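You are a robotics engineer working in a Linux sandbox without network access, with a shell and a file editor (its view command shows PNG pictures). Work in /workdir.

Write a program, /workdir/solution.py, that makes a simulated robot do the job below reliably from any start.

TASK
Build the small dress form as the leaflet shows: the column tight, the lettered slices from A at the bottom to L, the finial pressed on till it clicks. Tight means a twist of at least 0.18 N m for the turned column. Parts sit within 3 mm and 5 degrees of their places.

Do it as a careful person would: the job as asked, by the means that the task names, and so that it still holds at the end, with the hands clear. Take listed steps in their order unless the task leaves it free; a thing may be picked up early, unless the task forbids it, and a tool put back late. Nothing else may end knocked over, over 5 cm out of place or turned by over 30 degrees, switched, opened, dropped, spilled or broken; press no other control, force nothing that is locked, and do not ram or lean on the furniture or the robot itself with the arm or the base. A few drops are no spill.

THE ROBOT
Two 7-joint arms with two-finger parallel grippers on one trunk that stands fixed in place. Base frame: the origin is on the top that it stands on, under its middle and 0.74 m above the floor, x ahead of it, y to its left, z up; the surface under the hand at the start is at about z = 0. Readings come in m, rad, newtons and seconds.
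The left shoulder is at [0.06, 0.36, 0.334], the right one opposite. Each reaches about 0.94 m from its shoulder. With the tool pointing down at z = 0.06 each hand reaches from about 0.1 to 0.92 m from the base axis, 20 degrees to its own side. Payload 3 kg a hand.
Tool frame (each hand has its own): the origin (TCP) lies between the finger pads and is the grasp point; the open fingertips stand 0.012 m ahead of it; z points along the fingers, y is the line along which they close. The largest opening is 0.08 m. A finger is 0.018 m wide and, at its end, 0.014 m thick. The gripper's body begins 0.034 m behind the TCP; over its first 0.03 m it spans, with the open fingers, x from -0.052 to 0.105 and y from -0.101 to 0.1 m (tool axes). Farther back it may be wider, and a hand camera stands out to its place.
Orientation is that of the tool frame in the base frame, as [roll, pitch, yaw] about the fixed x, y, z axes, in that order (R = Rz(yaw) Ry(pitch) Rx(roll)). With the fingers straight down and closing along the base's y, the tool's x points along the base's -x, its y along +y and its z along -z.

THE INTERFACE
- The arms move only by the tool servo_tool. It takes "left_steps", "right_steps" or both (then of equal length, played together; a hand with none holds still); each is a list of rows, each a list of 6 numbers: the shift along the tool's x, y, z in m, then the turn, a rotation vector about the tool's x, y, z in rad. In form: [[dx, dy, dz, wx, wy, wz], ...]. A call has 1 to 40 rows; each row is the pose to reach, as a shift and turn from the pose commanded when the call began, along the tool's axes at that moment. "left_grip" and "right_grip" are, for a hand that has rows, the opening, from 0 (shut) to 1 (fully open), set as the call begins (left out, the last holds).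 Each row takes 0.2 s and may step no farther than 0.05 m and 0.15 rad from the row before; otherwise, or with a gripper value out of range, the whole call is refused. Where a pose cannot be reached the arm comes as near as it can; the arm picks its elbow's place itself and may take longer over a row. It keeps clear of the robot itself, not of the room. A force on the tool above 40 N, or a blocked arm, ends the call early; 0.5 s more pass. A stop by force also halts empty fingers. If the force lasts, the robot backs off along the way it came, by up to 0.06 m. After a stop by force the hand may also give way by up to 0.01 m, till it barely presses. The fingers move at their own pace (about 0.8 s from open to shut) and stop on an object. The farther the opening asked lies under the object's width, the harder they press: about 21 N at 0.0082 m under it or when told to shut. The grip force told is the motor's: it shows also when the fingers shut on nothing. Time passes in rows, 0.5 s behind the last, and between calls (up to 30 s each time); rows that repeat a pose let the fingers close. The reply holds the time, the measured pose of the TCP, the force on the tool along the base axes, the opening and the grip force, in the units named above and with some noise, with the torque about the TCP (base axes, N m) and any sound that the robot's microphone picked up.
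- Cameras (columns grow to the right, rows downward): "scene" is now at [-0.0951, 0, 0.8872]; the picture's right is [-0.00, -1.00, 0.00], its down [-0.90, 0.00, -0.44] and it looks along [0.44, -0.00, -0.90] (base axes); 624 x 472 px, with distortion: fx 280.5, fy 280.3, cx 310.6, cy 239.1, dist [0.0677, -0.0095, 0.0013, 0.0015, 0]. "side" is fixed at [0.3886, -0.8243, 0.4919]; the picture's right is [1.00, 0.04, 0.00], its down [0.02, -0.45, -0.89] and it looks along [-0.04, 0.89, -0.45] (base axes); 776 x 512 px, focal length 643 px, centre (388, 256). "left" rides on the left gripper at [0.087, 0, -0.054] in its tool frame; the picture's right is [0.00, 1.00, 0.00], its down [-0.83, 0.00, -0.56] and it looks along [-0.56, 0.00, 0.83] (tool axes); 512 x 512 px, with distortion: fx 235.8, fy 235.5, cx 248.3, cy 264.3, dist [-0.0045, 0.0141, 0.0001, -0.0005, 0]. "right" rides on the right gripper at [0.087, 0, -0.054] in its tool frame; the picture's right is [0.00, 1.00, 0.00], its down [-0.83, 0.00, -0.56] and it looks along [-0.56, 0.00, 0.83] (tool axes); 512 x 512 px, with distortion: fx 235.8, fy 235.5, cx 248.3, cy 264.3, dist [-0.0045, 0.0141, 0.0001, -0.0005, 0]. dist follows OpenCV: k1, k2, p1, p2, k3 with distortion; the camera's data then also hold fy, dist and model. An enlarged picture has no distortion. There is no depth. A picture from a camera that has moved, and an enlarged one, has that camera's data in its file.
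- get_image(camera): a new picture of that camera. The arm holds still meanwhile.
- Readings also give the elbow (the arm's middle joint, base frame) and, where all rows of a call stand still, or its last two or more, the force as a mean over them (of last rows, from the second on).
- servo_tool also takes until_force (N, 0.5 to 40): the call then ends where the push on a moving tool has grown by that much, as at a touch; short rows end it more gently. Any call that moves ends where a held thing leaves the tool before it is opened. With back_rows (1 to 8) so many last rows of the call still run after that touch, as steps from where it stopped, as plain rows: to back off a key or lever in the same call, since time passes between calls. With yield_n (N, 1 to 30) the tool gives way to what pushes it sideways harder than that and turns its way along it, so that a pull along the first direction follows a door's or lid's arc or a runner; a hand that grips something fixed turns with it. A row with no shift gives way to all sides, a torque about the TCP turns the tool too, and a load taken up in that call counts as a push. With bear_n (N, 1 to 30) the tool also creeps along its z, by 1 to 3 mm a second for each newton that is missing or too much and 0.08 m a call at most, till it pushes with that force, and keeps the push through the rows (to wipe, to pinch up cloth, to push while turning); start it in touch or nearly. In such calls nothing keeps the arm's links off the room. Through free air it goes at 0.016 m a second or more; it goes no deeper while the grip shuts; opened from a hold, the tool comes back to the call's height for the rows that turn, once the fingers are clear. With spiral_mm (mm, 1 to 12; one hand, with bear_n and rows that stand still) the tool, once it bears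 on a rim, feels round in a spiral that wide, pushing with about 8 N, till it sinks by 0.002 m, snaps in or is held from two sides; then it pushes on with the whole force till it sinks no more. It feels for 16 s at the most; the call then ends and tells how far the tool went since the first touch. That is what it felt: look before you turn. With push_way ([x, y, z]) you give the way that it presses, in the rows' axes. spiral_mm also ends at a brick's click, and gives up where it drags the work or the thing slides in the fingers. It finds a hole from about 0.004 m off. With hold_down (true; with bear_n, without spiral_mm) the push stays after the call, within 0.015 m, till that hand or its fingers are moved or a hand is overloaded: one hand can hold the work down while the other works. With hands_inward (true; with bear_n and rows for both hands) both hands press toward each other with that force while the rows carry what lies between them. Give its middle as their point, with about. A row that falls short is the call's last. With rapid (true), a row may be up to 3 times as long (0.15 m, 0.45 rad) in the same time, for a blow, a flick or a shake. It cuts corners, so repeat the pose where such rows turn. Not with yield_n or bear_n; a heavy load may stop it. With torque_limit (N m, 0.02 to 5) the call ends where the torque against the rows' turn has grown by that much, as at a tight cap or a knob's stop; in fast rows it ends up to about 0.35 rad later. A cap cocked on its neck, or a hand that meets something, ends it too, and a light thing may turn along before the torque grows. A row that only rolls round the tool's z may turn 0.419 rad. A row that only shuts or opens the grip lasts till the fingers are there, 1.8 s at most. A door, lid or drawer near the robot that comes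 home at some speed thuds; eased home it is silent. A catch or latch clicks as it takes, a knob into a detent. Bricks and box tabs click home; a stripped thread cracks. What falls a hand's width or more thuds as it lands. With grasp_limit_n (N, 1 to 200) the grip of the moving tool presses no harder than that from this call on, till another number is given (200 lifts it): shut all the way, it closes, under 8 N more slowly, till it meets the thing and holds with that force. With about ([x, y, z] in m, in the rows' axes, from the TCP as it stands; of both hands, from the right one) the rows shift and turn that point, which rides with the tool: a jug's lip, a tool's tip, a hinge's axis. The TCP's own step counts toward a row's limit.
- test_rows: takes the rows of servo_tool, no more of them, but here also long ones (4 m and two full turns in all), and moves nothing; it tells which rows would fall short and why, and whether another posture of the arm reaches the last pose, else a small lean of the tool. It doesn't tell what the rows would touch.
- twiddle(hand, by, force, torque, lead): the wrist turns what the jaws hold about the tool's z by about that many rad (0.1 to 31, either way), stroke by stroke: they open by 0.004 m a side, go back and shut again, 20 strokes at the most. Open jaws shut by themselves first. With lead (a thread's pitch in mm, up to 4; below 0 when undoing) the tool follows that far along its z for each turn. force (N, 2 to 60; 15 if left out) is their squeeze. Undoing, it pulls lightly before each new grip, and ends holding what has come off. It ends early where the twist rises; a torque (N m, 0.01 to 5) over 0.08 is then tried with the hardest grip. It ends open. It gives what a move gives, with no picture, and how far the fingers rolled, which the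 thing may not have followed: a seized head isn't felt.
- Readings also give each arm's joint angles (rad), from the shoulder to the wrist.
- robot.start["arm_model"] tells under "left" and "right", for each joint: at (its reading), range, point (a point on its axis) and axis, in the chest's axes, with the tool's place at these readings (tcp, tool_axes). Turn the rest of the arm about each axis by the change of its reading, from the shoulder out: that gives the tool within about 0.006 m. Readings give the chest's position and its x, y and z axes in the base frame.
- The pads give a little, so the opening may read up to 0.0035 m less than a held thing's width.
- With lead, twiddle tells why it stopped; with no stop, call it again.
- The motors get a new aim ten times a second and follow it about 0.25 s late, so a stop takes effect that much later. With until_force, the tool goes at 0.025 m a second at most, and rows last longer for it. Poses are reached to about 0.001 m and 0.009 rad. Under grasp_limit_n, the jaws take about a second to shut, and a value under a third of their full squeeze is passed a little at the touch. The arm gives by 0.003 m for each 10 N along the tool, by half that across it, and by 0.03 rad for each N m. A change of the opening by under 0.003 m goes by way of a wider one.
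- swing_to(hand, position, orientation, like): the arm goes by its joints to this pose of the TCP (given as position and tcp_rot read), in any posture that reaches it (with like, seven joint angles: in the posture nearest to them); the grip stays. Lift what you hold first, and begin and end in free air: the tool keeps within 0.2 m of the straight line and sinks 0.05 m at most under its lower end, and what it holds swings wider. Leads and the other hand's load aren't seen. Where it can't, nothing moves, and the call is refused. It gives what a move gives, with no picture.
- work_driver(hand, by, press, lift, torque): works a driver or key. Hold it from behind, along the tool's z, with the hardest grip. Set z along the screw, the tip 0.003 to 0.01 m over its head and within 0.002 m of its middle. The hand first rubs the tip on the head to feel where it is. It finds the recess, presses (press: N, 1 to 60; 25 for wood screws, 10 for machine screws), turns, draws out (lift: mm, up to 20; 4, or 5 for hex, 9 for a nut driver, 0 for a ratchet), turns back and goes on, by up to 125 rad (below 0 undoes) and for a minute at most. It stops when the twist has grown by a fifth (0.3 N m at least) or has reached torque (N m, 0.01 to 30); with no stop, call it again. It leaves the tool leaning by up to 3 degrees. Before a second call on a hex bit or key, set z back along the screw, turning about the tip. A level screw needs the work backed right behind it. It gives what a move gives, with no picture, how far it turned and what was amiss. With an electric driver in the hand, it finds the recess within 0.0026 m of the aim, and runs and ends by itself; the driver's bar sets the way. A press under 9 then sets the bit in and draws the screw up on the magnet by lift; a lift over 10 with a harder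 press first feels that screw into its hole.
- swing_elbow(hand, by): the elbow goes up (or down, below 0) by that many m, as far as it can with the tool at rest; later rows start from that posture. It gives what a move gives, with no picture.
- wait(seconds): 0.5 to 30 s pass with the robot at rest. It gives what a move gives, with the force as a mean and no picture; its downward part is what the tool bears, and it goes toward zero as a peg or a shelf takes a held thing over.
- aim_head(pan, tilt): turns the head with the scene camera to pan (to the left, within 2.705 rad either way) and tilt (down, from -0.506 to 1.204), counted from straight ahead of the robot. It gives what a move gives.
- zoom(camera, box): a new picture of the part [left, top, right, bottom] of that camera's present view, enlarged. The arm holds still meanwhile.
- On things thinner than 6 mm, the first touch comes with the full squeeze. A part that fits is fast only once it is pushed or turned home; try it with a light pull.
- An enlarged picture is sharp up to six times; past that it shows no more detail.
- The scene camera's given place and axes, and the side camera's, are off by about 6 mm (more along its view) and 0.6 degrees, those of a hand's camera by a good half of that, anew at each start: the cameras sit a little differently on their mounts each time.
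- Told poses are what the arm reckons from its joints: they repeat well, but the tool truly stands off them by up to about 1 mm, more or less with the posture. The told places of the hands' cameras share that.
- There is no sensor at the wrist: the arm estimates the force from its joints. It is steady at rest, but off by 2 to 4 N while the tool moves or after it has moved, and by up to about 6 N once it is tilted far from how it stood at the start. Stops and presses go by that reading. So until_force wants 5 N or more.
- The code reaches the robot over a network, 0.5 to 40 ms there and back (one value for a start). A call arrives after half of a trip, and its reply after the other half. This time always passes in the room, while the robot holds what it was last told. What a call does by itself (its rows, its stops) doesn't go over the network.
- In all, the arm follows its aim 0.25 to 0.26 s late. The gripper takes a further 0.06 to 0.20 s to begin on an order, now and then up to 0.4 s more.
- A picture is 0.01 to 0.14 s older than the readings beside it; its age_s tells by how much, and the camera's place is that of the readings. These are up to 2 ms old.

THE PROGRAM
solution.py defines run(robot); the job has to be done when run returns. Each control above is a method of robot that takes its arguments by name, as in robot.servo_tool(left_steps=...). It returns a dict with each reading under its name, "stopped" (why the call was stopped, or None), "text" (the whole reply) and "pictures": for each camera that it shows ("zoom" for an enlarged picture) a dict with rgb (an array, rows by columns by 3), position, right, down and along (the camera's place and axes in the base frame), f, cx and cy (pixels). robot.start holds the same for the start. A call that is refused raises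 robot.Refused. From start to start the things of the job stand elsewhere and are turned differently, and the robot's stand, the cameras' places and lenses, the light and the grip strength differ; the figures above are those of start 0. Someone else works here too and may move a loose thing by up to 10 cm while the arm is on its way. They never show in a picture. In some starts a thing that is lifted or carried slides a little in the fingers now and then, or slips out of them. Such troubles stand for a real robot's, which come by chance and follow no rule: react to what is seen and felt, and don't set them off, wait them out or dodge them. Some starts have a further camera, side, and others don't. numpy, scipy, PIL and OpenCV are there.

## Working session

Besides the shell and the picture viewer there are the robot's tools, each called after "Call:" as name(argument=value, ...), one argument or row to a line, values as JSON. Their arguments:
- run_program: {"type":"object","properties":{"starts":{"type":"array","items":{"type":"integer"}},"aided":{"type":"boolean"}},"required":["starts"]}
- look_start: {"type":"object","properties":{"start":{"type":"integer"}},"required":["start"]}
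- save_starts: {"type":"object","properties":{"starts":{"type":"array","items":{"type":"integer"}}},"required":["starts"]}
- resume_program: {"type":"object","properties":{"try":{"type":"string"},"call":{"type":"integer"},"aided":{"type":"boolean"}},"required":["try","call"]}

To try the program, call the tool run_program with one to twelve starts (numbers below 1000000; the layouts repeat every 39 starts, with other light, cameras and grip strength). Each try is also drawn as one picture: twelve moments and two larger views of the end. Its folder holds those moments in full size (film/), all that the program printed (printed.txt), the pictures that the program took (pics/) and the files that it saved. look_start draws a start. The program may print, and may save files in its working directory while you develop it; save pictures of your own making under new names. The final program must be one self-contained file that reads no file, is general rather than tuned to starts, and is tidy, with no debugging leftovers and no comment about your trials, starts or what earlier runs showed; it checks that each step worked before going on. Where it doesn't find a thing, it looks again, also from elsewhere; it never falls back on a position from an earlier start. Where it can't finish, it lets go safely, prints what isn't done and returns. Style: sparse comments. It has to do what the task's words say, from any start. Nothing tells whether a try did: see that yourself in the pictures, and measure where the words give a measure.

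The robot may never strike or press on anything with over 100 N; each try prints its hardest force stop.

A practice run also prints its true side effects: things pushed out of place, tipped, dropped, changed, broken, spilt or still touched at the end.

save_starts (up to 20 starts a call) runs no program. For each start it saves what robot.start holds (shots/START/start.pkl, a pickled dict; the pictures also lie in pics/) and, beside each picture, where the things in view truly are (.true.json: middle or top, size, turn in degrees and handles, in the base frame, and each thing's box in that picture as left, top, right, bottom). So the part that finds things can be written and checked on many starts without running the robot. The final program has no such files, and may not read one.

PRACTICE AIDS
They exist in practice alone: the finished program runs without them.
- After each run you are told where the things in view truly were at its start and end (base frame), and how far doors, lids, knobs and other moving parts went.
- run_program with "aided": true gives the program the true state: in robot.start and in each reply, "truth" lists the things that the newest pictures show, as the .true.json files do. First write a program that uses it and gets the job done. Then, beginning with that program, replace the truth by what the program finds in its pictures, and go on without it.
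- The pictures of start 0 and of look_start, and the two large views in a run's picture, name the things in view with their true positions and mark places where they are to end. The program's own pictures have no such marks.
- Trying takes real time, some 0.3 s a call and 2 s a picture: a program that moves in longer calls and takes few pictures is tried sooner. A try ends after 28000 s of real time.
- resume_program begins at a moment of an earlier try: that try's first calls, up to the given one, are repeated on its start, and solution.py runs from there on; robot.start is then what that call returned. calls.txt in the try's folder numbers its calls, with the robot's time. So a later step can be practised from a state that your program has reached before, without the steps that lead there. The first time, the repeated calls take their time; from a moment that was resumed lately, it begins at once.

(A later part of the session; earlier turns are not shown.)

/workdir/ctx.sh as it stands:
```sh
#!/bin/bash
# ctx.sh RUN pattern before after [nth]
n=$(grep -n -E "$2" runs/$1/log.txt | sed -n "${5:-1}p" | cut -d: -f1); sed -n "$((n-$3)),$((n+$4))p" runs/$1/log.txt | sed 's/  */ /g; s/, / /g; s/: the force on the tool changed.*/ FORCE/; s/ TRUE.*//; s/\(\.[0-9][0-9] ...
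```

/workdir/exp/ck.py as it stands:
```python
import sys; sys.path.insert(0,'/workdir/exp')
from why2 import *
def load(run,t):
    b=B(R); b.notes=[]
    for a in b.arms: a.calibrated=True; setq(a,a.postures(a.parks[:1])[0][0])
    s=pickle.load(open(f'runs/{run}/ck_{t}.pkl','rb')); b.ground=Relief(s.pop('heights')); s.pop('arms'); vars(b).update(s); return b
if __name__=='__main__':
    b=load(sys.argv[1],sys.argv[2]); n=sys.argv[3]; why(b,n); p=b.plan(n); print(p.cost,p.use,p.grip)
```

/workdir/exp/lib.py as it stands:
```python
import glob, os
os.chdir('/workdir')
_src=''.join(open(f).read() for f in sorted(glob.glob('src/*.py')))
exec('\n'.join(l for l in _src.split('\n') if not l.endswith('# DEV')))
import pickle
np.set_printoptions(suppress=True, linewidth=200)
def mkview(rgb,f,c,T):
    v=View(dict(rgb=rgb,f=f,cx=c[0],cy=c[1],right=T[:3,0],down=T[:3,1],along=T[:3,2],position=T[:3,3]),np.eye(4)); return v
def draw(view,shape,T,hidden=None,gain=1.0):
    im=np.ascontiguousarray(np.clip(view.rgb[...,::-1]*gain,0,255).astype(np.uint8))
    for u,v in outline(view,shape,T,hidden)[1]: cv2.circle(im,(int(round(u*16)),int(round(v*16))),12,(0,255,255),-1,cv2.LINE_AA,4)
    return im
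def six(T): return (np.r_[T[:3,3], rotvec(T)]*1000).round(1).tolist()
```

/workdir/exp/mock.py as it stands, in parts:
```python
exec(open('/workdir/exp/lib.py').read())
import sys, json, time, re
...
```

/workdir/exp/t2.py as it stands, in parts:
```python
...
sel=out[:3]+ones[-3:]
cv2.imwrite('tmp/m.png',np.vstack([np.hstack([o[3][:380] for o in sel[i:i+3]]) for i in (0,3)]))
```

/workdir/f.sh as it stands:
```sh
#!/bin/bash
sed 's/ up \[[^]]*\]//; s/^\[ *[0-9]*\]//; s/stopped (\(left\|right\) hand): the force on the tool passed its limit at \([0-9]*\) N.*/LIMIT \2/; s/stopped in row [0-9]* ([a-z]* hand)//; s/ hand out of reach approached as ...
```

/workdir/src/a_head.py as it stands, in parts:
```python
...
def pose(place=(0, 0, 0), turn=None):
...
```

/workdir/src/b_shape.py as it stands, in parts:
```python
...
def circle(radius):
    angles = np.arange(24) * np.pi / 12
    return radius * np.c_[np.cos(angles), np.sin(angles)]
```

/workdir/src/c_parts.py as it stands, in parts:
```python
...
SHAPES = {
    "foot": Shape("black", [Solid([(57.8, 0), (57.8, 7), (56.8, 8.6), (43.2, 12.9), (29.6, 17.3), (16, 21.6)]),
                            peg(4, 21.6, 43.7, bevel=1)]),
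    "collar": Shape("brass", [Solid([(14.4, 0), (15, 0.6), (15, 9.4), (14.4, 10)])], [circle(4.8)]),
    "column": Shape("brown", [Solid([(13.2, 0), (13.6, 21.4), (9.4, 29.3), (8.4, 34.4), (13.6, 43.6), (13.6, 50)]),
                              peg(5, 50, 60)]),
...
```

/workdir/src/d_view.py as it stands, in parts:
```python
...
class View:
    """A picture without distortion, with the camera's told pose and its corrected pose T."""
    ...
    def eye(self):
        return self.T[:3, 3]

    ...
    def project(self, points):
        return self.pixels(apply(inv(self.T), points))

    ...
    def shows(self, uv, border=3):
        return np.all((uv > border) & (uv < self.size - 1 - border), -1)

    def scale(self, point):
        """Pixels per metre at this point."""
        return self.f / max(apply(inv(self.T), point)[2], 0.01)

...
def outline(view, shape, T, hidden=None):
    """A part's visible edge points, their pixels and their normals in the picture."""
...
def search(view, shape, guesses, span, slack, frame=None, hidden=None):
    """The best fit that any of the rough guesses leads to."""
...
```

View /workdir/runs/030_start74/film.png

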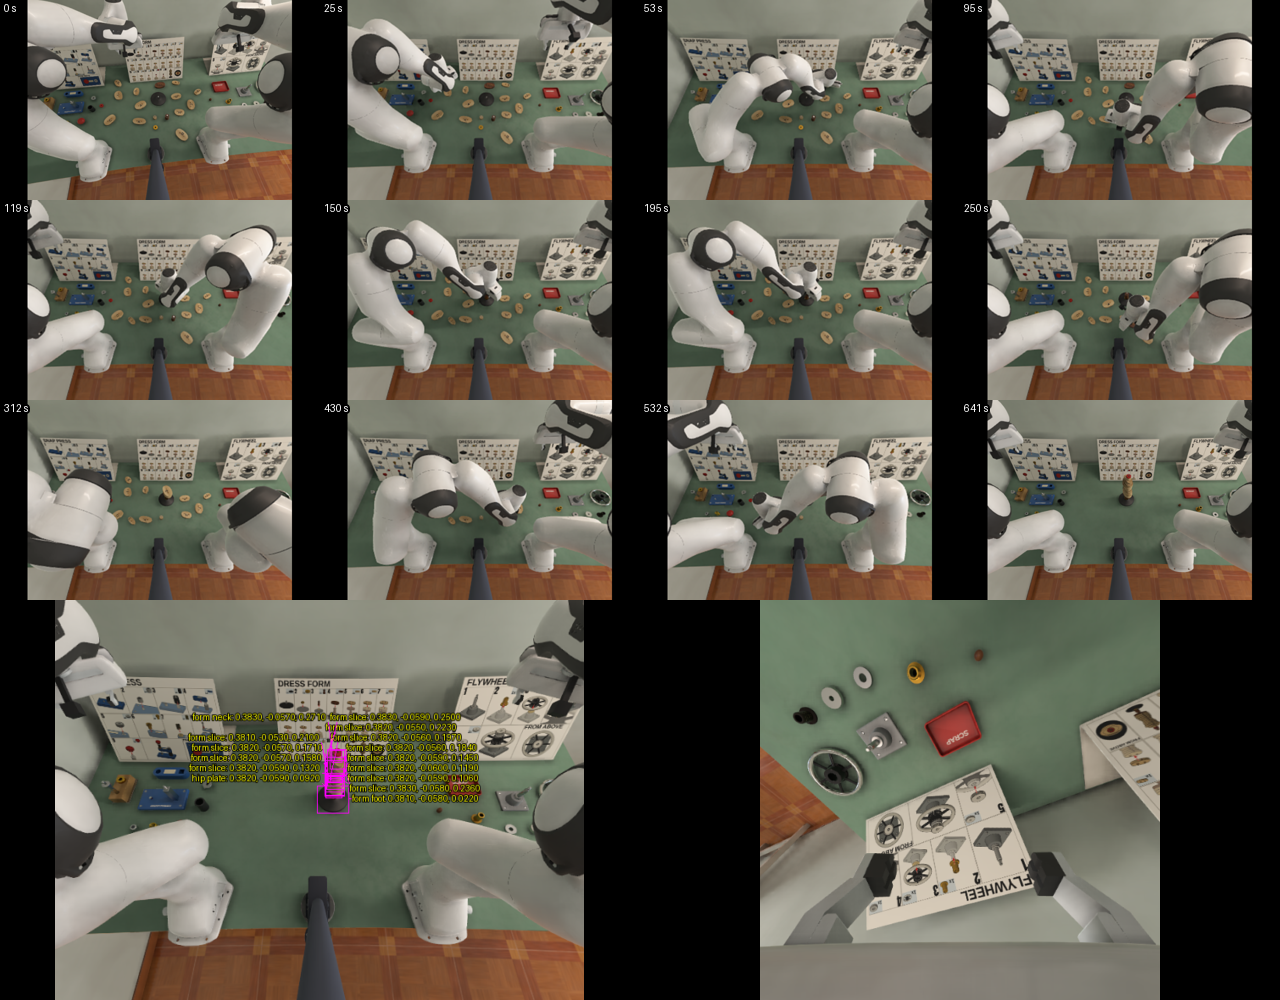

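```bash
cd /workdir && W=200 ./ctx.sh 030_start74 "STEP finial" 1 22; python3 exp/ck.py 030_start74 585.5 finial;  python3 exp/ck.py 030_start74 606.7 finial; python3 exp/ck.py 030_start74 34.0 finial
```

```text
 measure 102 ring 0.78 [382.8 -57.2 272.0] yaw -24.0 moved [0.2 -0.1 0.1 0.8 -3.2 0.0] 
 STEP finial t 585.5
 588.3 r [382.6 -57.6 346.4] yaw 0.76 gap 41.8 F [2.0 1.6 -1.5] M [0.76 -0.51 -0.01 2.67 0.01 0.58 -0.02]
 589.9 r swing [445.1 -254.8 239.8] yaw -0.00 gap 41.8 F [0.4 1.1 -1.3] M [0.22 -0.40 0.05 2.83 -0.09 0.47 0.35]
 591.0 r [444.9 -253.0 140.4] yaw 0.00 gap 41.8 F [0.5 0.9 -0.2] M [0.03 -0.07 0.17 2.86 -0.38 0.11 0.59]
 592.1 r [445.3 -253.9 140.6] yaw 0.00 gap 79.7 F [1.8 0.5 -0.2] M [0.04 -0.07 0.17 2.86 -0.38 0.11 0.59]
 595.3 r swing [443.5 -395.9 200.5] yaw 0.79 gap 79.7 F [2.3 1.2 -0.3] M [0.04 -0.31 -0.18 2.84 0.31 0.47 -1.19]
 596.0 r [443.5 -395.8 200.2] yaw 0.79 gap 79.7 F [2.3 1.3 -0.2] M [0.04 -0.31 -0.18 2.84 0.31 0.47 -1.19]
 598.2 r swing [585.7 -393.9 200.4] yaw 1.57 gap 79.7 F [2.6 1.9 0.4] M [-0.30 0.19 0.09 2.19 0.63 0.98 -2.19]
 598.9 r [585.5 -394.0 200.3] yaw 1.57 gap 79.7 F [2.5 0.1 1.4] M [-0.30 0.19 0.09 2.19 0.63 0.98 -2.19]
 STEP finial t 598.9
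 TROUBLE NoWay no hand can get at finial
 606.7 r [458.5 -394.4 379.9] yaw 1.57 gap 79.7 F [2.3 0.1 -0.1] M [-0.39 -0.4 0.06 2.38 0.54 1.38 -2.07]
 STEP finial t 606.7
 TROUBLE NoWay no hand can get at finial
 STEP finial t 606.7
 TROUBLE NoWay no hand can get at finial
 STEP finial t 606.7
 TROUBLE NoWay no hand can get at finial
 STEP finial t 606.7
 TROUBLE NoWay no hand can get at finial
 STEP finial t 606.7
 TROUBLE NoWay no hand can get at finial
 STEP finial t 606.7
[ 0.5851585  -0.25427045  0.00014016]
{'finial': array([0., 0.])}
right w17 z0.024 lean 1.15 yaw -1.76 s 0.20 0.15 room 0.235 keepout -0.276 at [-0.032 -0.102 -0.13 ] op 0.073 all -0.037 floor -0.010 at [-0.009  0.051  0.012] [ 0.615 -0.26   0.011]
right w17 z0.025 lean 1.00 yaw -1.76 s 0.09 0.15 room 0.225 keepout -0.277 at [-0.032 -0.102 -0.13 ] op 0.073 all -0.010 floor -0.010 at [-0.009  0.051  0.012] [ 0.615 -0.26   0.011]
right w17 z0.025 lean 0.93 yaw -1.76 s 0.08 0.14 room 0.222 keepout -0.278 at [-0.032 -0.102 -0.13 ] op 0.073 all -0.010 floor -0.010 at [-0.009  0.051  0.012] [ 0.615 -0.26   0.011]
right w17 z0.021 lean 1.00 yaw -1.76 s 0.09 0.14 room 0.225 keepout -0.277 at [-0.032 -0.102 -0.13 ] op 0.073 all -0.014 floor -0.014 at [-0.009  0.051  0.012] [ 0.615 -0.26   0.007]
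right w17 z0.020 lean 1.15 yaw -1.76 s 0.23 0.15 room 0.236 keepout -0.276 at [-0.032 -0.102 -0.13 ] op 0.073 all -0.041 floor -0.014 at [-0.009  0.051  0.012] [ 0.615 -0.26   0.007]
right w17 z0.022 lean 0.93 yaw -1.76 s 0.08 0.14 room 0.223 keepout -0.278 at [-0.032 -0.102 -0.13 ] op 0.073 all -0.014 floor -0.014 at [-0.009  0.051  0.012] [ 0.615 -0.26   0.007]
right w17 z0.016 lean 1.00 yaw -1.76 s 0.08 0.14 room 0.226 keepout -0.277 at [-0.032 -0.102 -0.13 ] op 0.073 all -0.019 floor -0.019 at [-0.009  0.051  0.012] [ 0.615 -0.26   0.002]
right w17 z0.015 lean 1.15 yaw -1.76 s 0.27 0.14 room 0.237 keepout -0.276 at [-0.032 -0.102 -0.13 ] op 0.073 all -0.046 floor -0.019 at [-0.009  0.051  0.012] [ 0.615 -0.26   0.002]
inf None None
[ 0.5851585  -0.25427045  0.00014016]
{'finial': array([0., 0.])}
right w17 z0.024 lean 1.15 yaw -1.76 s 0.20 0.15 room 0.235 keepout -0.276 at [-0.032 -0.102 -0.13 ] op 0.073 all -0.018 floor -0.010 at [-0.009  0.051  0.012] [ 0.615 -0.26   0.011]
right w17 z0.025 lean 1.00 yaw -1.76 s 0.09 0.15 room 0.225 keepout -0.277 at [-0.032 -0.102 -0.13 ] op 0.073 all -0.010 floor -0.010 at [-0.009  0.051  0.012] [ 0.615 -0.26   0.011]
right w17 z0.025 lean 0.93 yaw -1.76 s 0.08 0.14 room 0.222 keepout -0.278 at [-0.032 -0.102 -0.13 ] op 0.073 all -0.010 floor -0.010 at [-0.009  0.051  0.012] [ 0.615 -0.26   0.011]
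right w17 z0.021 lean 1.00 yaw -1.76 s 0.09 0.14 room 0.225 keepout -0.277 at [-0.032 -0.102 -0.13 ] op 0.073 all -0.014 floor -0.014 at [-0.009  0.051  0.012] [ 0.615 -0.26   0.007]
right w17 z0.020 lean 1.15 yaw -1.76 s 0.23 0.15 room 0.236 keepout -0.276 at [-0.032 -0.102 -0.13 ] op 0.073 all -0.021 floor -0.014 at [-0.009  0.051  0.012] [ 0.615 -0.26   0.007]
right w17 z0.022 lean 0.93 yaw -1.76 s 0.08 0.14 room 0.223 keepout -0.278 at [-0.032 -0.102 -0.13 ] op 0.073 all -0.014 floor -0.014 at [-0.009  0.051  0.012] [ 0.615 -0.26   0.007]
right w17 z0.016 lean 1.00 yaw -1.76 s 0.08 0.14 room 0.226 keepout -0.277 at [-0.032 -0.102 -0.13 ] op 0.073 all -0.019 floor -0.019 at [-0.009  0.051  0.012] [ 0.615 -0.26   0.002]
right w17 z0.015 lean 1.15 yaw -1.76 s 0.27 0.14 room 0.237 keepout -0.276 at [-0.032 -0.102 -0.13 ] op 0.073 all -0.026 floor -0.019 at [-0.009  0.051  0.012] [ 0.615 -0.26   0.002]
inf None None
[ 0.5851585  -0.25427045  0.00014016]
{'L': array([-0.081,  0.039]), 'hip': array([-0.089,  0.167]), 'finial': array([0., 0.])}
right w17 z0.024 lean 1.15 yaw -1.76 s 0.20 0.15 room 0.235 keepout -0.276 at [-0.032 -0.102 -0.13 ] op 0.073 all -0.037 floor -0.010 at [-0.009  0.051  0.012] [ 0.615 -0.26   0.011]
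right w17 z0.025 lean 1.00 yaw -1.76 s 0.09 0.15 room 0.225 keepout -0.277 at [-0.032 -0.102 -0.13 ] op 0.073 all -0.010 floor -0.010 at [-0.009  0.051  0.012] [ 0.615 -0.26   0.011]
right w17 z0.025 lean 0.93 yaw -1.76 s 0.08 0.14 room 0.222 keepout -0.278 at [-0.032 -0.102 -0.13 ] op 0.073 all -0.010 floor -0.010 at [-0.009  0.051  0.012] [ 0.615 -0.26   0.011]
right w17 z0.021 lean 1.00 yaw -1.76 s 0.09 0.14 room 0.225 keepout -0.277 at [-0.032 -0.102 -0.13 ] op 0.073 all -0.014 floor -0.014 at [-0.009  0.051  0.012] [ 0.615 -0.26   0.007]
right w17 z0.020 lean 1.15 yaw -1.76 s 0.23 0.15 room 0.236 keepout -0.276 at [-0.032 -0.102 -0.13 ] op 0.073 all -0.041 floor -0.014 at [-0.009  0.051  0.012] [ 0.615 -0.26   0.007]
right w17 z0.022 lean 0.93 yaw -1.76 s 0.08 0.14 room 0.223 keepout -0.278 at [-0.032 -0.102 -0.13 ] op 0.073 all -0.014 floor -0.014 at [-0.009  0.051  0.012] [ 0.615 -0.26   0.007]
right w17 z0.016 lean 1.00 yaw -1.76 s 0.08 0.14 room 0.226 keepout -0.277 at [-0.032 -0.102 -0.13 ] op 0.073 all -0.019 floor -0.019 at [-0.009  0.051  0.012] [ 0.615 -0.26   0.002]
right w17 z0.015 lean 1.15 yaw -1.76 s 0.27 0.14 room 0.237 keepout -0.276 at [-0.032 -0.102 -0.13 ] op 0.073 all -0.046 floor -0.019 at [-0.009  0.051  0.012] [ 0.615 -0.26   0.002]
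inf None None
```

```bash
cd /workdir && python3 exp/ck.py 030_start77 596.1 finial; grep -E "STEP|PLAN|missing" runs/030_start77/log.txt | head -14 | cut -c1-130; W=200 ./ctx.sh 030_start77 "found no way" 8 14
```

```text
[ 0.34273746 -0.40875644 -0.00048768]
{'finial': array([0., 0.])}
left w17 z0.021 lean 0.93 yaw 2.19 s 0.32 0.27 room 0.075 keepout -0.024 at [-0.032  0.102 -0.13 ] op 0.031 all -0.002 floor 0.002 at [-0.054 -0.018 -0.04 ] [ 0.318 -0.342  0.002]
left w17 z0.024 lean 0.93 yaw 2.19 s 0.31 0.27 room 0.075 keepout -0.024 at [-0.032  0.102 -0.13 ] op 0.031 all 0.002 floor 0.005 at [-0.054 -0.018 -0.04 ] [ 0.318 -0.342  0.005]
left w17 z0.024 lean 1.00 yaw 2.19 s 0.56 0.53 room 0.071 keepout -0.021 at [-0.032  0.102 -0.13 ] op 0.031 all -0.010 floor 0.000 at [-0.054 -0.018 -0.04 ] [ 0.318 -0.343  0.   ]
left w17 z0.021 lean 1.00 yaw 2.19 s 0.56 0.54 room 0.072 keepout -0.021 at [-0.032  0.102 -0.13 ] op 0.031 all -0.013 floor -0.003 at [-0.054 -0.018 -0.04 ] [ 0.318 -0.343 -0.003]
left w17 z0.016 lean 0.93 yaw 2.19 s 0.32 0.28 room 0.077 keepout -0.024 at [-0.032  0.102 -0.13 ] op 0.031 all -0.007 floor -0.003 at [-0.054 -0.018 -0.04 ] [ 0.318 -0.342 -0.003]
left w17 z0.016 lean 1.00 yaw 2.19 s 0.56 0.54 room 0.074 keepout -0.021 at [-0.032  0.102 -0.13 ] op 0.031 all -0.018 floor -0.008 at [-0.054 -0.018 -0.04 ] [ 0.318 -0.343 -0.008]
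right w17 z0.023 lean 1.15 yaw 2.19 s 0.97 0.99 room 0.085 keepout -0.017 at [-0.032  0.102 -0.13 ] op 0.031 all -0.061 floor -0.010 at [-0.054 -0.018 -0.04 ] [ 0.319 -0.345 -0.01 ]
left w17 z0.025 lean 0.40 yaw -2.92 s 0.94 0.63 room 0.003 keepout -0.083 at [-0.032 -0.088 -0.13 ] op 0.073 all -0.024 floor -0.024 at [ 0.078 -0.005 -0.045] [ 0.39  -0.371  0.096]
10.194938684018451 1 Grip(tool=array([[ 0.42273246, -0.70710678,  0.5668309 , -0.00299738],
       [-0.42273246, -0.70710678, -0.5668309 ,  0.00299738],
       [ 0.80161994,  0.        , -0.59783398,  0.02488859],
       [ 0.        ,  0.        ,  0.        ,  1.        ]]), width=0.017, opening=0.031, cost=4.36, use=1)
[   85] STEP collar t 39.1
[   97] PLAN collar right 0.0 grip 0 lean 0.0 use 2 [367.9, 29.8, 21.2] yaw 45.0 up [0.0, 0.0, 1.0]
[  144] STEP column t 72.7
[  145] PLAN column right 0.0 grip 0 lean 0.0 use 2 [371.4, 29.8, 31.2] yaw 45.0 up [0.0, 0.0, 1.0]
[  172] STEP column t 90.8
[  280] STEP hip t 166.6
[  281] PLAN hip left 5.7 grip 3.4 lean 0.2 use 1 [285.0, 170.6, 0.0] yaw -135.0 up [0.0, 0.0, 1.0]
[  292]    missing hip
[  294] STEP hip t 176.5
[  299] STEP hip t 178.3
[  300] PLAN hip left 5.6 grip 3 lean 0.0 use 1 [465.0, 320.6, 0.0] yaw -135.0 up [0.0, 0.0, 1.0]
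[  322] STEP hip t 196.2
[  322] PLAN hip left 0.0 grip 0 lean 0.0 use 2 [369.2, 30.6, 81.2] yaw 180.0 up [0.0, 0.0, 1.0]
[  359] STEP A t 216.3
 measure 104 finial 0.93 [341.3 -408.9 -0.7] yaw -9.7 moved [-1.4 -0.4 -0.2 -0.2 -0.1 -0.0] 
 622.9 l [339.0 -405.9 39.8] yaw 2.19 gap 30.6 F [-1.4 -1.7 0.4] M [1.62 1.27 -0.47 1.38 0.35 -0.27 -2.81]
 624.3 l [339.0 -405.0 24.5] yaw 2.19 gap 30.6 F [-1.6 -1.2 1.0] M [1.61 1.31 -0.48 1.35 0.35 -0.27 -2.80]
 measure 105 finial 0.8 [341.2 -409.3 0.0] yaw -9.7 moved [-0.1 -0.4 0.5 0.1 0.1 -0.0] 
 625.5 l [339.0 -405.1 24.6] yaw 2.19 gap 16.0 F [-1.4 -1.2 0.9] M [1.61 1.31 -0.48 1.35 0.35 -0.27 -2.80]
 626.6 l [339.0 -405.8 54.2] yaw 2.19 gap 16.0 F [-1.0 -2.6 -0.8] M [1.62 1.22 -0.48 1.42 0.32 -0.27 -2.80]
 627.8 l [333.2 -390.3 93.8] yaw 2.19 gap 16.0 F [-1.0 -0.7 -0.4] M [1.64 1.08 -0.46 1.58 0.28 -0.29 -2.81]
 refused [259.1 -6.6 249.6] yaw 90.0 [ 1.23 0.27 -0.01 1.98 -0.28 1.79 -0.28] [0.05 0.05 0.05 0.05 0.05 0.04]
 TROUBLE NoWay it found no way there; nothing moved
 629.8 l [302.8 -307.7 313.7] yaw 2.19 gap 16.0 F [-2.2 -1.2 0.1] M [2.03 0.47 -0.82 2.08 0.19 -0.14 -2.87]
 632.2 l swing [303.1 -307.5 314.6] yaw 2.19 gap 16.0 F [-1.9 -1.5 -0.3] M [1.66 0.36 -0.59 1.92 -1.31 -0.00 -1.57] left
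 STEP finial t 632.2
 636.7 l swing [315.0 -165.3 69.6] yaw -1.57 gap 16.0 F [-0.5 1.5 -1.3] M [1.27 1.08 -0.07 1.08 -0.23 1.86 -0.32]
 measure 106 finial 0.91 [314.7 -160.5 44.6] yaw 134.9 moved [0.2 0.1 -0.4 5.2 -4.7 0.0] 
 637.5 l [315.0 -164.3 65.0] yaw -1.57 gap 16.0 F [-0.9 1.7 0.0] M [1.27 1.09 -0.07 1.08 -0.23 1.85 -0.32]
 640.6 l [315.0 -165.0 24.5] yaw -1.56 gap 16.0 F [-2.0 1.8 1.5] M [1.26 1.18 -0.07 1.03 -0.23 1.81 -0.30]  FORCE
 641.5 l [315.0 -165.0 24.5] yaw -1.56 gap 32.0 F [-1.7 1.7 1.0] M [1.26 1.18 -0.07 1.03 -0.23 1.81 -0.30]
 642.5 l [315.5 -164.2 50.2] yaw -1.56 gap 32.0 F [-2.3 1.3 -0.8] M [1.26 1.11 -0.06 1.07 -0.23 1.83 -0.31]
 PLAN finial right 0.3 grip 0 lean 0.0 use 2 [368.3 28.7 279.2] yaw 44.1
 644.0 r [447.4 -173.0 403.6] yaw 0.45 gap 31.3 F [1.5 -3.6 -0.4] M [0.43 -0.40 0.01 2.30 0.00 1.23 -0.00]
 refused [266.3 64.8 404.0] yaw 102.6 [ 1.1 -0.09 0.01 2.01 -0.24 2.03 -0.27] [ 0.05 0.05 -0.00 -0.03 -0.02 -0.04]
 refused [280.9 75.5 404.0] yaw 105.6 [ 1.05 -0.09 0.01 2.01 -0.24 2.03 -0.27] [ 0.05 0.05 -0.01 -0.04 -0.03 -0.05]
 refused [293.4 85.8 424.0] yaw 108.4 [ 1. -0.1 0.01 1.96 -0.24 2.08 -0.28] [ 0.05 0.05 -0.02 -0.05 -0.04 -0.05]
```

```bash
cd /workdir && grep -E "finial|found" runs/030_start74/log.txt | head -12 | cut -c1-330; for s in 27 29 55 62 63 65 71 72 73 75 77; do echo "== $s"; grep -E "patch.*finial" runs/030_start$s/log.txt | sed 's/.*patch//' | cut -c1-130; done; ls runs/030_start74/pics | head -40 | tr '\n' ' '
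```

```text
[   12]    patch brown 819 [ 0.584 -0.259] {'finial': 0.63, 'neck': 0.43, 'L': 0.29}
[   13]    patch tan 466 [ 0.234 -0.017] {'neck': 0.85, 'finial': 0.52, 'column': 0.29}
[   26]    patch tan 482 [ 0.585 -0.284] {'finial': 0.57, 'neck': 0.32, 'column': 0.28}
[   35]    patch brown 166 [ 0.324 -0.434] {'finial': 0.6}
[   37]    patch brown 853 [ 0.575 -0.221] {'finial': 0.42, 'neck': 0.32, 'L': 0.29}
[   38] found {'J': 0.86, 'D': 0.87, 'F': 0.82, 'L': 0.85, 'hip': 0.79, 'finial': 0.63, 'collar': 0.73, 'H': 0.89, 'column': 0.75, 'neck': 0.85, 'B': 0.73, 'A': 0.86, 'G': 0.81, 'foot': 0.67, 'K': 0.82, 'C': 0.8, 'ring': 0.82, 'I': 0.78, 'E': 0.8}
[  806] STEP finial t 585.5
[  823] STEP finial t 598.9
[  827] TROUBLE NoWay no hand can get at finial
[  831] STEP finial t 606.7
[  834] TROUBLE NoWay no hand can get at finial
[  834] STEP finial t 606.7
== 27
 brown 270 [ 0.369 -0.478] {'finial': 0.77, 'neck': 0.17, 'column': 0.11}
 tan 205 [ 0.695 -0.202] {'finial': 0.29}
 tan 464 [ 0.204 -0.046] {'neck': 0.83, 'finial': 0.46, 'column': 0.24}
 tan 850 [ 0.245 -0.144] {'column': 0.73, 'neck': 0.25, 'finial': 0.33, 'L': 0.22}
== 29
 brown 272 [ 0.37  -0.433] {'finial': 0.73, 'neck': 0.17, 'column': 0.11}
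 tan 832 [ 0.237 -0.062] {'column': 0.69, 'neck': 0.24, 'finial': 0.36, 'L': 0.22}
 tan 601 [0.287 0.244] {'neck': 0.75, 'finial': 0.36, 'column': 0.17}
== 55
 tan 212 [ 0.536 -0.371] {'finial': 0.71}
 tan 670 [0.612 0.135] {'neck': 0.68, 'finial': 0.26, 'column': 0.19}
== 62
 tan 284 [ 0.284 -0.591] {'finial': 0.35, 'column': 0.26, 'neck': 0.19}
 brown 223 [ 0.443 -0.428] {'finial': 0.76}
 tan 675 [0.129 0.106] {'neck': 0.8, 'finial': 0.25, 'column': 0.22}
== 63
 tan 209 [ 0.56  -0.222] {'finial': 0.62}
 tan 178 [ 0.391 -0.02 ] {'finial': 0.3}
 tan 749 [0.31  0.436] {'neck': 0.78, 'finial': 0.29, 'column': 0.15, 'L': 0.14}
 brown 326 [ 0.779 -0.841] {'finial': 0.37, 'neck': 0.25, 'column': 0.28}
== 65
 brown 279 [ 0.363 -0.438] {'finial': 0.81, 'neck': 0.23, 'column': 0.12}
 tan 515 [ 0.834 -0.28 ] {'finial': 0.36, 'neck': 0.21, 'column': 0.14}
 tan 842 [ 0.25  -0.048] {'column': 0.69, 'neck': 0.3, 'finial': 0.37, 'L': 0.26}
 tan 650 [0.301 0.315] {'neck': 0.82, 'finial': 0.34, 'column': 0.17}
 tan 137 [ 0.254 -0.818] {'finial': 0.28}
 tan 212 [ 0.681 -0.108] {'finial': 0.35}
 tan 601 [ 0.829 -0.052] {'finial': 0.22, 'neck': 0.19, 'column': 0.17}
== 71
 brown 216 [ 0.491 -0.402] {'finial': 0.74}
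 brown 873 [ 0.591 -0.198] {'finial': 0.46, 'L': 0.36, 'neck': 0.41, 'F': 0.36}
 tan 758 [ 0.248 -0.011] {'column': 0.78, 'neck': 0.25, 'finial': 0.27, 'L': 0.24}
 tan 760 [0.283 0.381] {'neck': 0.83, 'finial': 0.29, 'column': 0.18, 'L': 0.17}
 brown 194 [ 0.791 -0.894] {'finial': 0.41}
 brown 776 [ 0.588 -0.176] {'finial': 0.5, 'neck': 0.38, 'L': 0.28}
== 72
 brown 248 [ 0.294 -0.453] {'finial': 0.66, 'neck': 0.19, 'column': 0.11}
 brown 900 [ 0.297 -0.183] {'column': 0.61, 'finial': 0.42, 'neck': 0.28, 'L': 0.23}
 tan 547 [0.294 0.153] {'neck': 0.76, 'finial': 0.49, 'column': 0.22}
== 73
 brown 268 [ 0.461 -0.247] {'finial': 0.75, 'neck': 0.17, 'column': 0.09}
 tan 538 [0.143 0.059] {'neck': 0.86, 'finial': 0.48, 'column': 0.24}
 tan 203 [0.683 0.112] {'finial': 0.34}
 brown 252 [ 0.788 -0.849] {'finial': 0.38, 'neck': 0.28, 'column': 0.33}
== 75
 tan 302 [ 0.288 -0.495] {'finial': 0.21, 'column': 0.22, 'neck': 0.17}
 brown 241 [ 0.339 -0.379] {'finial': 0.71, 'column': 0.09}
 brown 821 [ 0.216 -0.002] {'column': 0.7, 'neck': 0.25, 'finial': 0.29, 'L': 0.24}
 tan 853 [0.34  0.455] {'neck': 0.75, 'finial': 0.28, 'L': 0.18, 'column': 0.16}
 brown 297 [ 0.785 -0.858] {'neck': 0.29, 'finial': 0.38, 'column': 0.27}
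== 77
 brown 250 [ 0.337 -0.406] {'finial': 0.45, 'neck': 0.13, 'column': 0.13}
 brown 758 [ 0.237 -0.029] {'column': 0.69, 'finial': 0.25, 'neck': 0.29, 'L': 0.28}
 tan 767 [0.328 0.43 ] {'neck': 0.82, 'finial': 0.24, 'L': 0.22}
 brown 261 [ 0.774 -0.824] {'neck': 0.33, 'finial': 0.42, 'column': 0.28}
 brown 189 [ 0.334 -0.406] {'finial': 0.7}
000_left.json 000_left.png 000_right.json 000_right.png 000_scene.json 000_scene.png 000_side.json 000_side.png 003_zoom.json 003_zoom.png 006_zoom.json 006_zoom.png 007_zoom.json 007_zoom.png 008_zoom.json 008_zoom.png 010_zoom.json 010_zoom.png 011_zoom.json 011_zoom.png 012_zoom.json 012_zoom.png 013_zoom.json 013_zoom.png 014_zoom.json 014_zoom.png 015_zoom.json 015_zoom.png 017_zoom.json 017_zoom.png 018_zoom.json 018_zoom.png 019_zoom.json 019_zoom.png 023_zoom.json 023_zoom.png 024_zoom.json 024_zoom.png 025_zoom.json 025_zoom.png 
```

```bash
cd /workdir && cat > exp/where.py <<'E'
import sys; sys.path.insert(0,'/workdir/exp')
from mock import *
import json,glob
from PIL import Image
run=sys.argv[1]; p=np.array([float(sys.argv[2]),float(sys.argv[3]),0.0]); name=sys.argv[4]
tiles=[]
for f in sorted(glob.glob(f'runs/{run}/pics/0[0-2]*_zoom.json')):
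    d=json.load(open(f)); d['rgb']=np.array(Image.open(f[:-4]+'png').convert('RGB'))
    try: v=View(d,np.eye(4))
    except Exception as e: print(d.keys()); break
    uv=v.project(p+(0,0,0.01))
    if v.shows(uv):
        r=0.05*v.scale(p); s=160/r
        M=np.array([[s,0,160-s*uv[0]],[0,s,160-s*uv[1]]])
        im=cv2.warpAffine(d['rgb'][...,::-1].copy(),M,(320,320))
        for u,w in outline(v,SHAPES[name],pose(p))[1]: cv2.circle(im,(int(s*(u-uv[0])+160),int(s*(w-uv[1])+160)),1,(0,255,255),-1)
        cv2.putText(im,f[-13:-10]+f' {v.scale(p):.0f}',(4,16),0,0.5,(255,255,255),1); tiles.append(im)
while len(tiles)%4: tiles.append(0*tiles[0])
cv2.imwrite('tmp/m.png',np.vstack([np.hstack(tiles[i:i+4]) for i in range(0,len(tiles),4)]))
E
python3 exp/where.py 030_start74 0.585 -0.254 finial; grep -h "patch" runs/03*/log.txt runs/02[0-2]*/log.txt runs/01*/log.txt | python3 -c "
import sys,re,ast,collections
d=collections.defaultdict(list)
for l in sys.stdin:
    m=re.search(r'patch (\w+) (\d+) \[(.*?)\] (\{.*\})',l)
    if not m: continue
    f=ast.literal_eval(m.group(4))
    if f:
        n=max(f,key=f.get)
        if f[n]>0.4: d[n].append((m.group(1),int(m.group(2)),f[n],[float(x) for x in m.group(3).split()]))
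for n in ('finial','neck','column','ring','collar'):
    print(n, sorted({(x[1],x[0][:2],x[2],round(x[3][0],2)) for x in d[n]}) if n=='finial' else sorted({(x[2],x[1],x[0][:2],round(x[3][0],2),round(x[3][1],2)) for x in d[n]})[:14])
"
```

```text
finial [(160, 'ta', 0.65, 0.42), (160, 'ta', 0.74, 0.52), (166, 'br', 0.6, 0.32), (166, 'br', 0.65, 0.24), (166, 'br', 0.7, 0.36), (166, 'br', 0.75, 0.48), (166, 'br', 0.78, 0.36), (169, 'ta', 0.41, 0.69), (173, 'br', 0.54, 0.29), (173, 'ta', 0.64, 0.42), (176, 'br', 0.66, 0.48), (176, 'br', 0.7, 0.32), (180, 'ta', 0.42, 0.42), (180, 'ta', 0.75, 0.55), (182, 'br', 0.64, 0.32), (182, 'br', 0.71, 0.32), (182, 'br', 0.74, 0.48), (187, 'br', 0.66, 0.48), (187, 'br', 0.66, 0.55), (187, 'ta', 0.58, 0.55), (189, 'br', 0.7, 0.33), (189, 'br', 0.76, 0.5), (189, 'ta', 0.52, 0.56), (194, 'br', 0.41, 0.79), (194, 'ta', 0.41, 0.52), (196, 'br', 0.67, 0.44), (196, 'br', 0.67, 0.56), (198, 'br', 0.43, 0.7), (200, 'br', 0.43, 0.71), (203, 'br', 0.65, 0.44), (205, 'br', 0.63, 0.29), (207, 'br', 0.42, 0.79), (209, 'br', 0.44, 0.71), (209, 'br', 0.5, 0.36), (209, 'br', 0.77, 0.36), (209, 'ta', 0.62, 0.56), (212, 'ta', 0.71, 0.54), (214, 'br', 0.68, 0.44), (214, 'br', 0.69, 0.56), (214, 'ta', 0.73, 0.49), (216, 'br', 0.68, 0.25), (216, 'br', 0.73, 0.36), (216, 'br', 0.74, 0.47), (216, 'br', 0.74, 0.49), (218, 'br', 0.51, 0.29), (218, 'ta', 0.44, 0.24), (218, 'ta', 0.77, 0.49), (220, 'br', 0.61, 0.48), (223, 'br', 0.65, 0.44), (223, 'br', 0.76, 0.44), (225, 'br', 0.43, 0.71), (227, 'br', 0.42, 0.48), (230, 'br', 0.71, 0.25), (230, 'ta', 0.71, 0.54), (234, 'br', 0.67, 0.19), (234, 'ta', 0.52, 0.49), (234, 'ta', 0.76, 0.53), (236, 'br', 0.41, 0.78), (238, 'br', 0.68, 0.25), (241, 'br', 0.47, 0.32), (241, 'br', 0.71, 0.34), (243, 'br', 0.69, 0.19), (243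, 'br', 0.69, 0.33), (248, 'br', 0.46, 0.32), (248, 'br', 0.58, 0.5), (248, 'br', 0.66, 0.29), (248, 'ta', 0.57, 0.5), (250, 'br', 0.45, 0.34), (250, 'br', 0.46, 0.48), (252, 'br', 0.45, 0.32), (252, 'br', 0.48, 0.48), (261, 'br', 0.42, 0.77), (263, 'br', 0.66, 0.17), (263, 'br', 0.67, 0.41), (268, 'br', 0.75, 0.46), (270, 'br', 0.77, 0.37), (272, 'br', 0.58, 0.21), (272, 'br', 0.73, 0.37), (274, 'br', 0.74, 0.39), (279, 'br', 0.81, 0.36), (310, 'br', 0.43, 0.79), (320, 'br', 0.82, 0.54), (320, 'br', 0.84, 0.46), (326, 'br', 0.41, 0.79), (338, 'br', 0.42, 0.79), (349, 'br', 0.42, 0.79), (360, 'br', 0.42, 0.8), (387, 'ta', 0.42, 0.62), (482, 'ta', 0.57, 0.58), (605, 'br', 0.48, 0.59), (648, 'br', 0.55, 0.59), (776, 'br', 0.49, 0.59), (776, 'br', 0.5, 0.59), (819, 'br', 0.63, 0.58), (853, 'br', 0.42, 0.57), (873, 'br', 0.46, 0.58), (873, 'br', 0.46, 0.59), (893, 'br', 0.55, 0.59)]
neck [(0.41, 918, 'br', 0.58, -0.2), (0.68, 650, 'ta', 0.61, 0.14), (0.68, 670, 'ta', 0.61, 0.14), (0.72, 682, 'ta', 0.45, 0.29), (0.72, 742, 'ta', 0.47, 0.35), (0.74, 745, 'ta', 0.55, 0.28), (0.75, 601, 'ta', 0.29, 0.24), (0.75, 670, 'ta', 0.23, 0.46), (0.75, 704, 'ta', 0.23, 0.46), (0.75, 724, 'ta', 0.1, 0.22), (0.75, 754, 'ta', 0.47, 0.36), (0.75, 853, 'ta', 0.34, 0.46), (0.76, 547, 'ta', 0.29, 0.15), (0.76, 799, 'ta', 0.37, 0.64)]
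column [(0.58, 724, 'ta', 0.24, -0.07), (0.61, 680, 'ta', 0.27, -0.06), (0.61, 900, 'br', 0.3, -0.18), (0.61, 1060, 'br', 0.07, -0.02), (0.62, 776, 'ta', 0.24, 0.1), (0.63, 765, 'br', 0.24, 0.1), (0.64, 772, 'ta', 0.23, -0.03), (0.65, 760, 'ta', 0.23, -0.03), (0.66, 788, 'br', 0.25, -0.02), (0.66, 983, 'br', 0.13, -0.25), (0.67, 927, 'br', 0.17, 0.47), (0.67, 936, 'br', 0.17, 0.47), (0.67, 997, 'br', 0.4, -0.03), (0.67, 1012, 'br', 0.13, -0.25)]
ring [(0.66, 693, 're', 0.22, 0.2), (0.68, 765, 're', 0.66, 0.3), (0.71, 756, 're', 0.66, 0.3), (0.73, 745, 're', 0.23, 0.17), (0.74, 693, 're', 0.14, 0.22), (0.74, 693, 're', 0.29, 0.77), (0.74, 724, 're', 0.15, 0.22), (0.74, 756, 're', 0.34, 0.18), (0.75, 783, 're', 0.66, 0.3), (0.75, 799, 're', 0.39, 0.26), (0.75, 839, 're', 0.58, 0.31), (0.75, 844, 're', 0.35, 0.43), (0.75, 853, 're', 0.59, 0.32), (0.76, 724, 're', 0.17, 0.16)]
collar [(0.5, 313, 'br', 0.3, -0.44), (0.61, 758, 'br', 0.28, 0.29), (0.61, 806, 'br', 0.28, -0.06), (0.62, 806, 'br', 0.24, -0.02), (0.63, 785, 'br', 0.28, -0.06), (0.63, 828, 'br', 0.27, -0.06), (0.64, 758, 'br', 0.28, 0.29), (0.64, 772, 'br', 0.28, 0.3), (0.64, 792, 'br', 0.29, 0.2), (0.64, 839, 'br', 0.11, 0.01), (0.65, 792, 'br', 0.26, 0.03), (0.65, 792, 'br', 0.26, 0.07), (0.65, 826, 'br', 0.11, 0.16), (0.65, 839, 'br', 0.11, 0.01)]
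```

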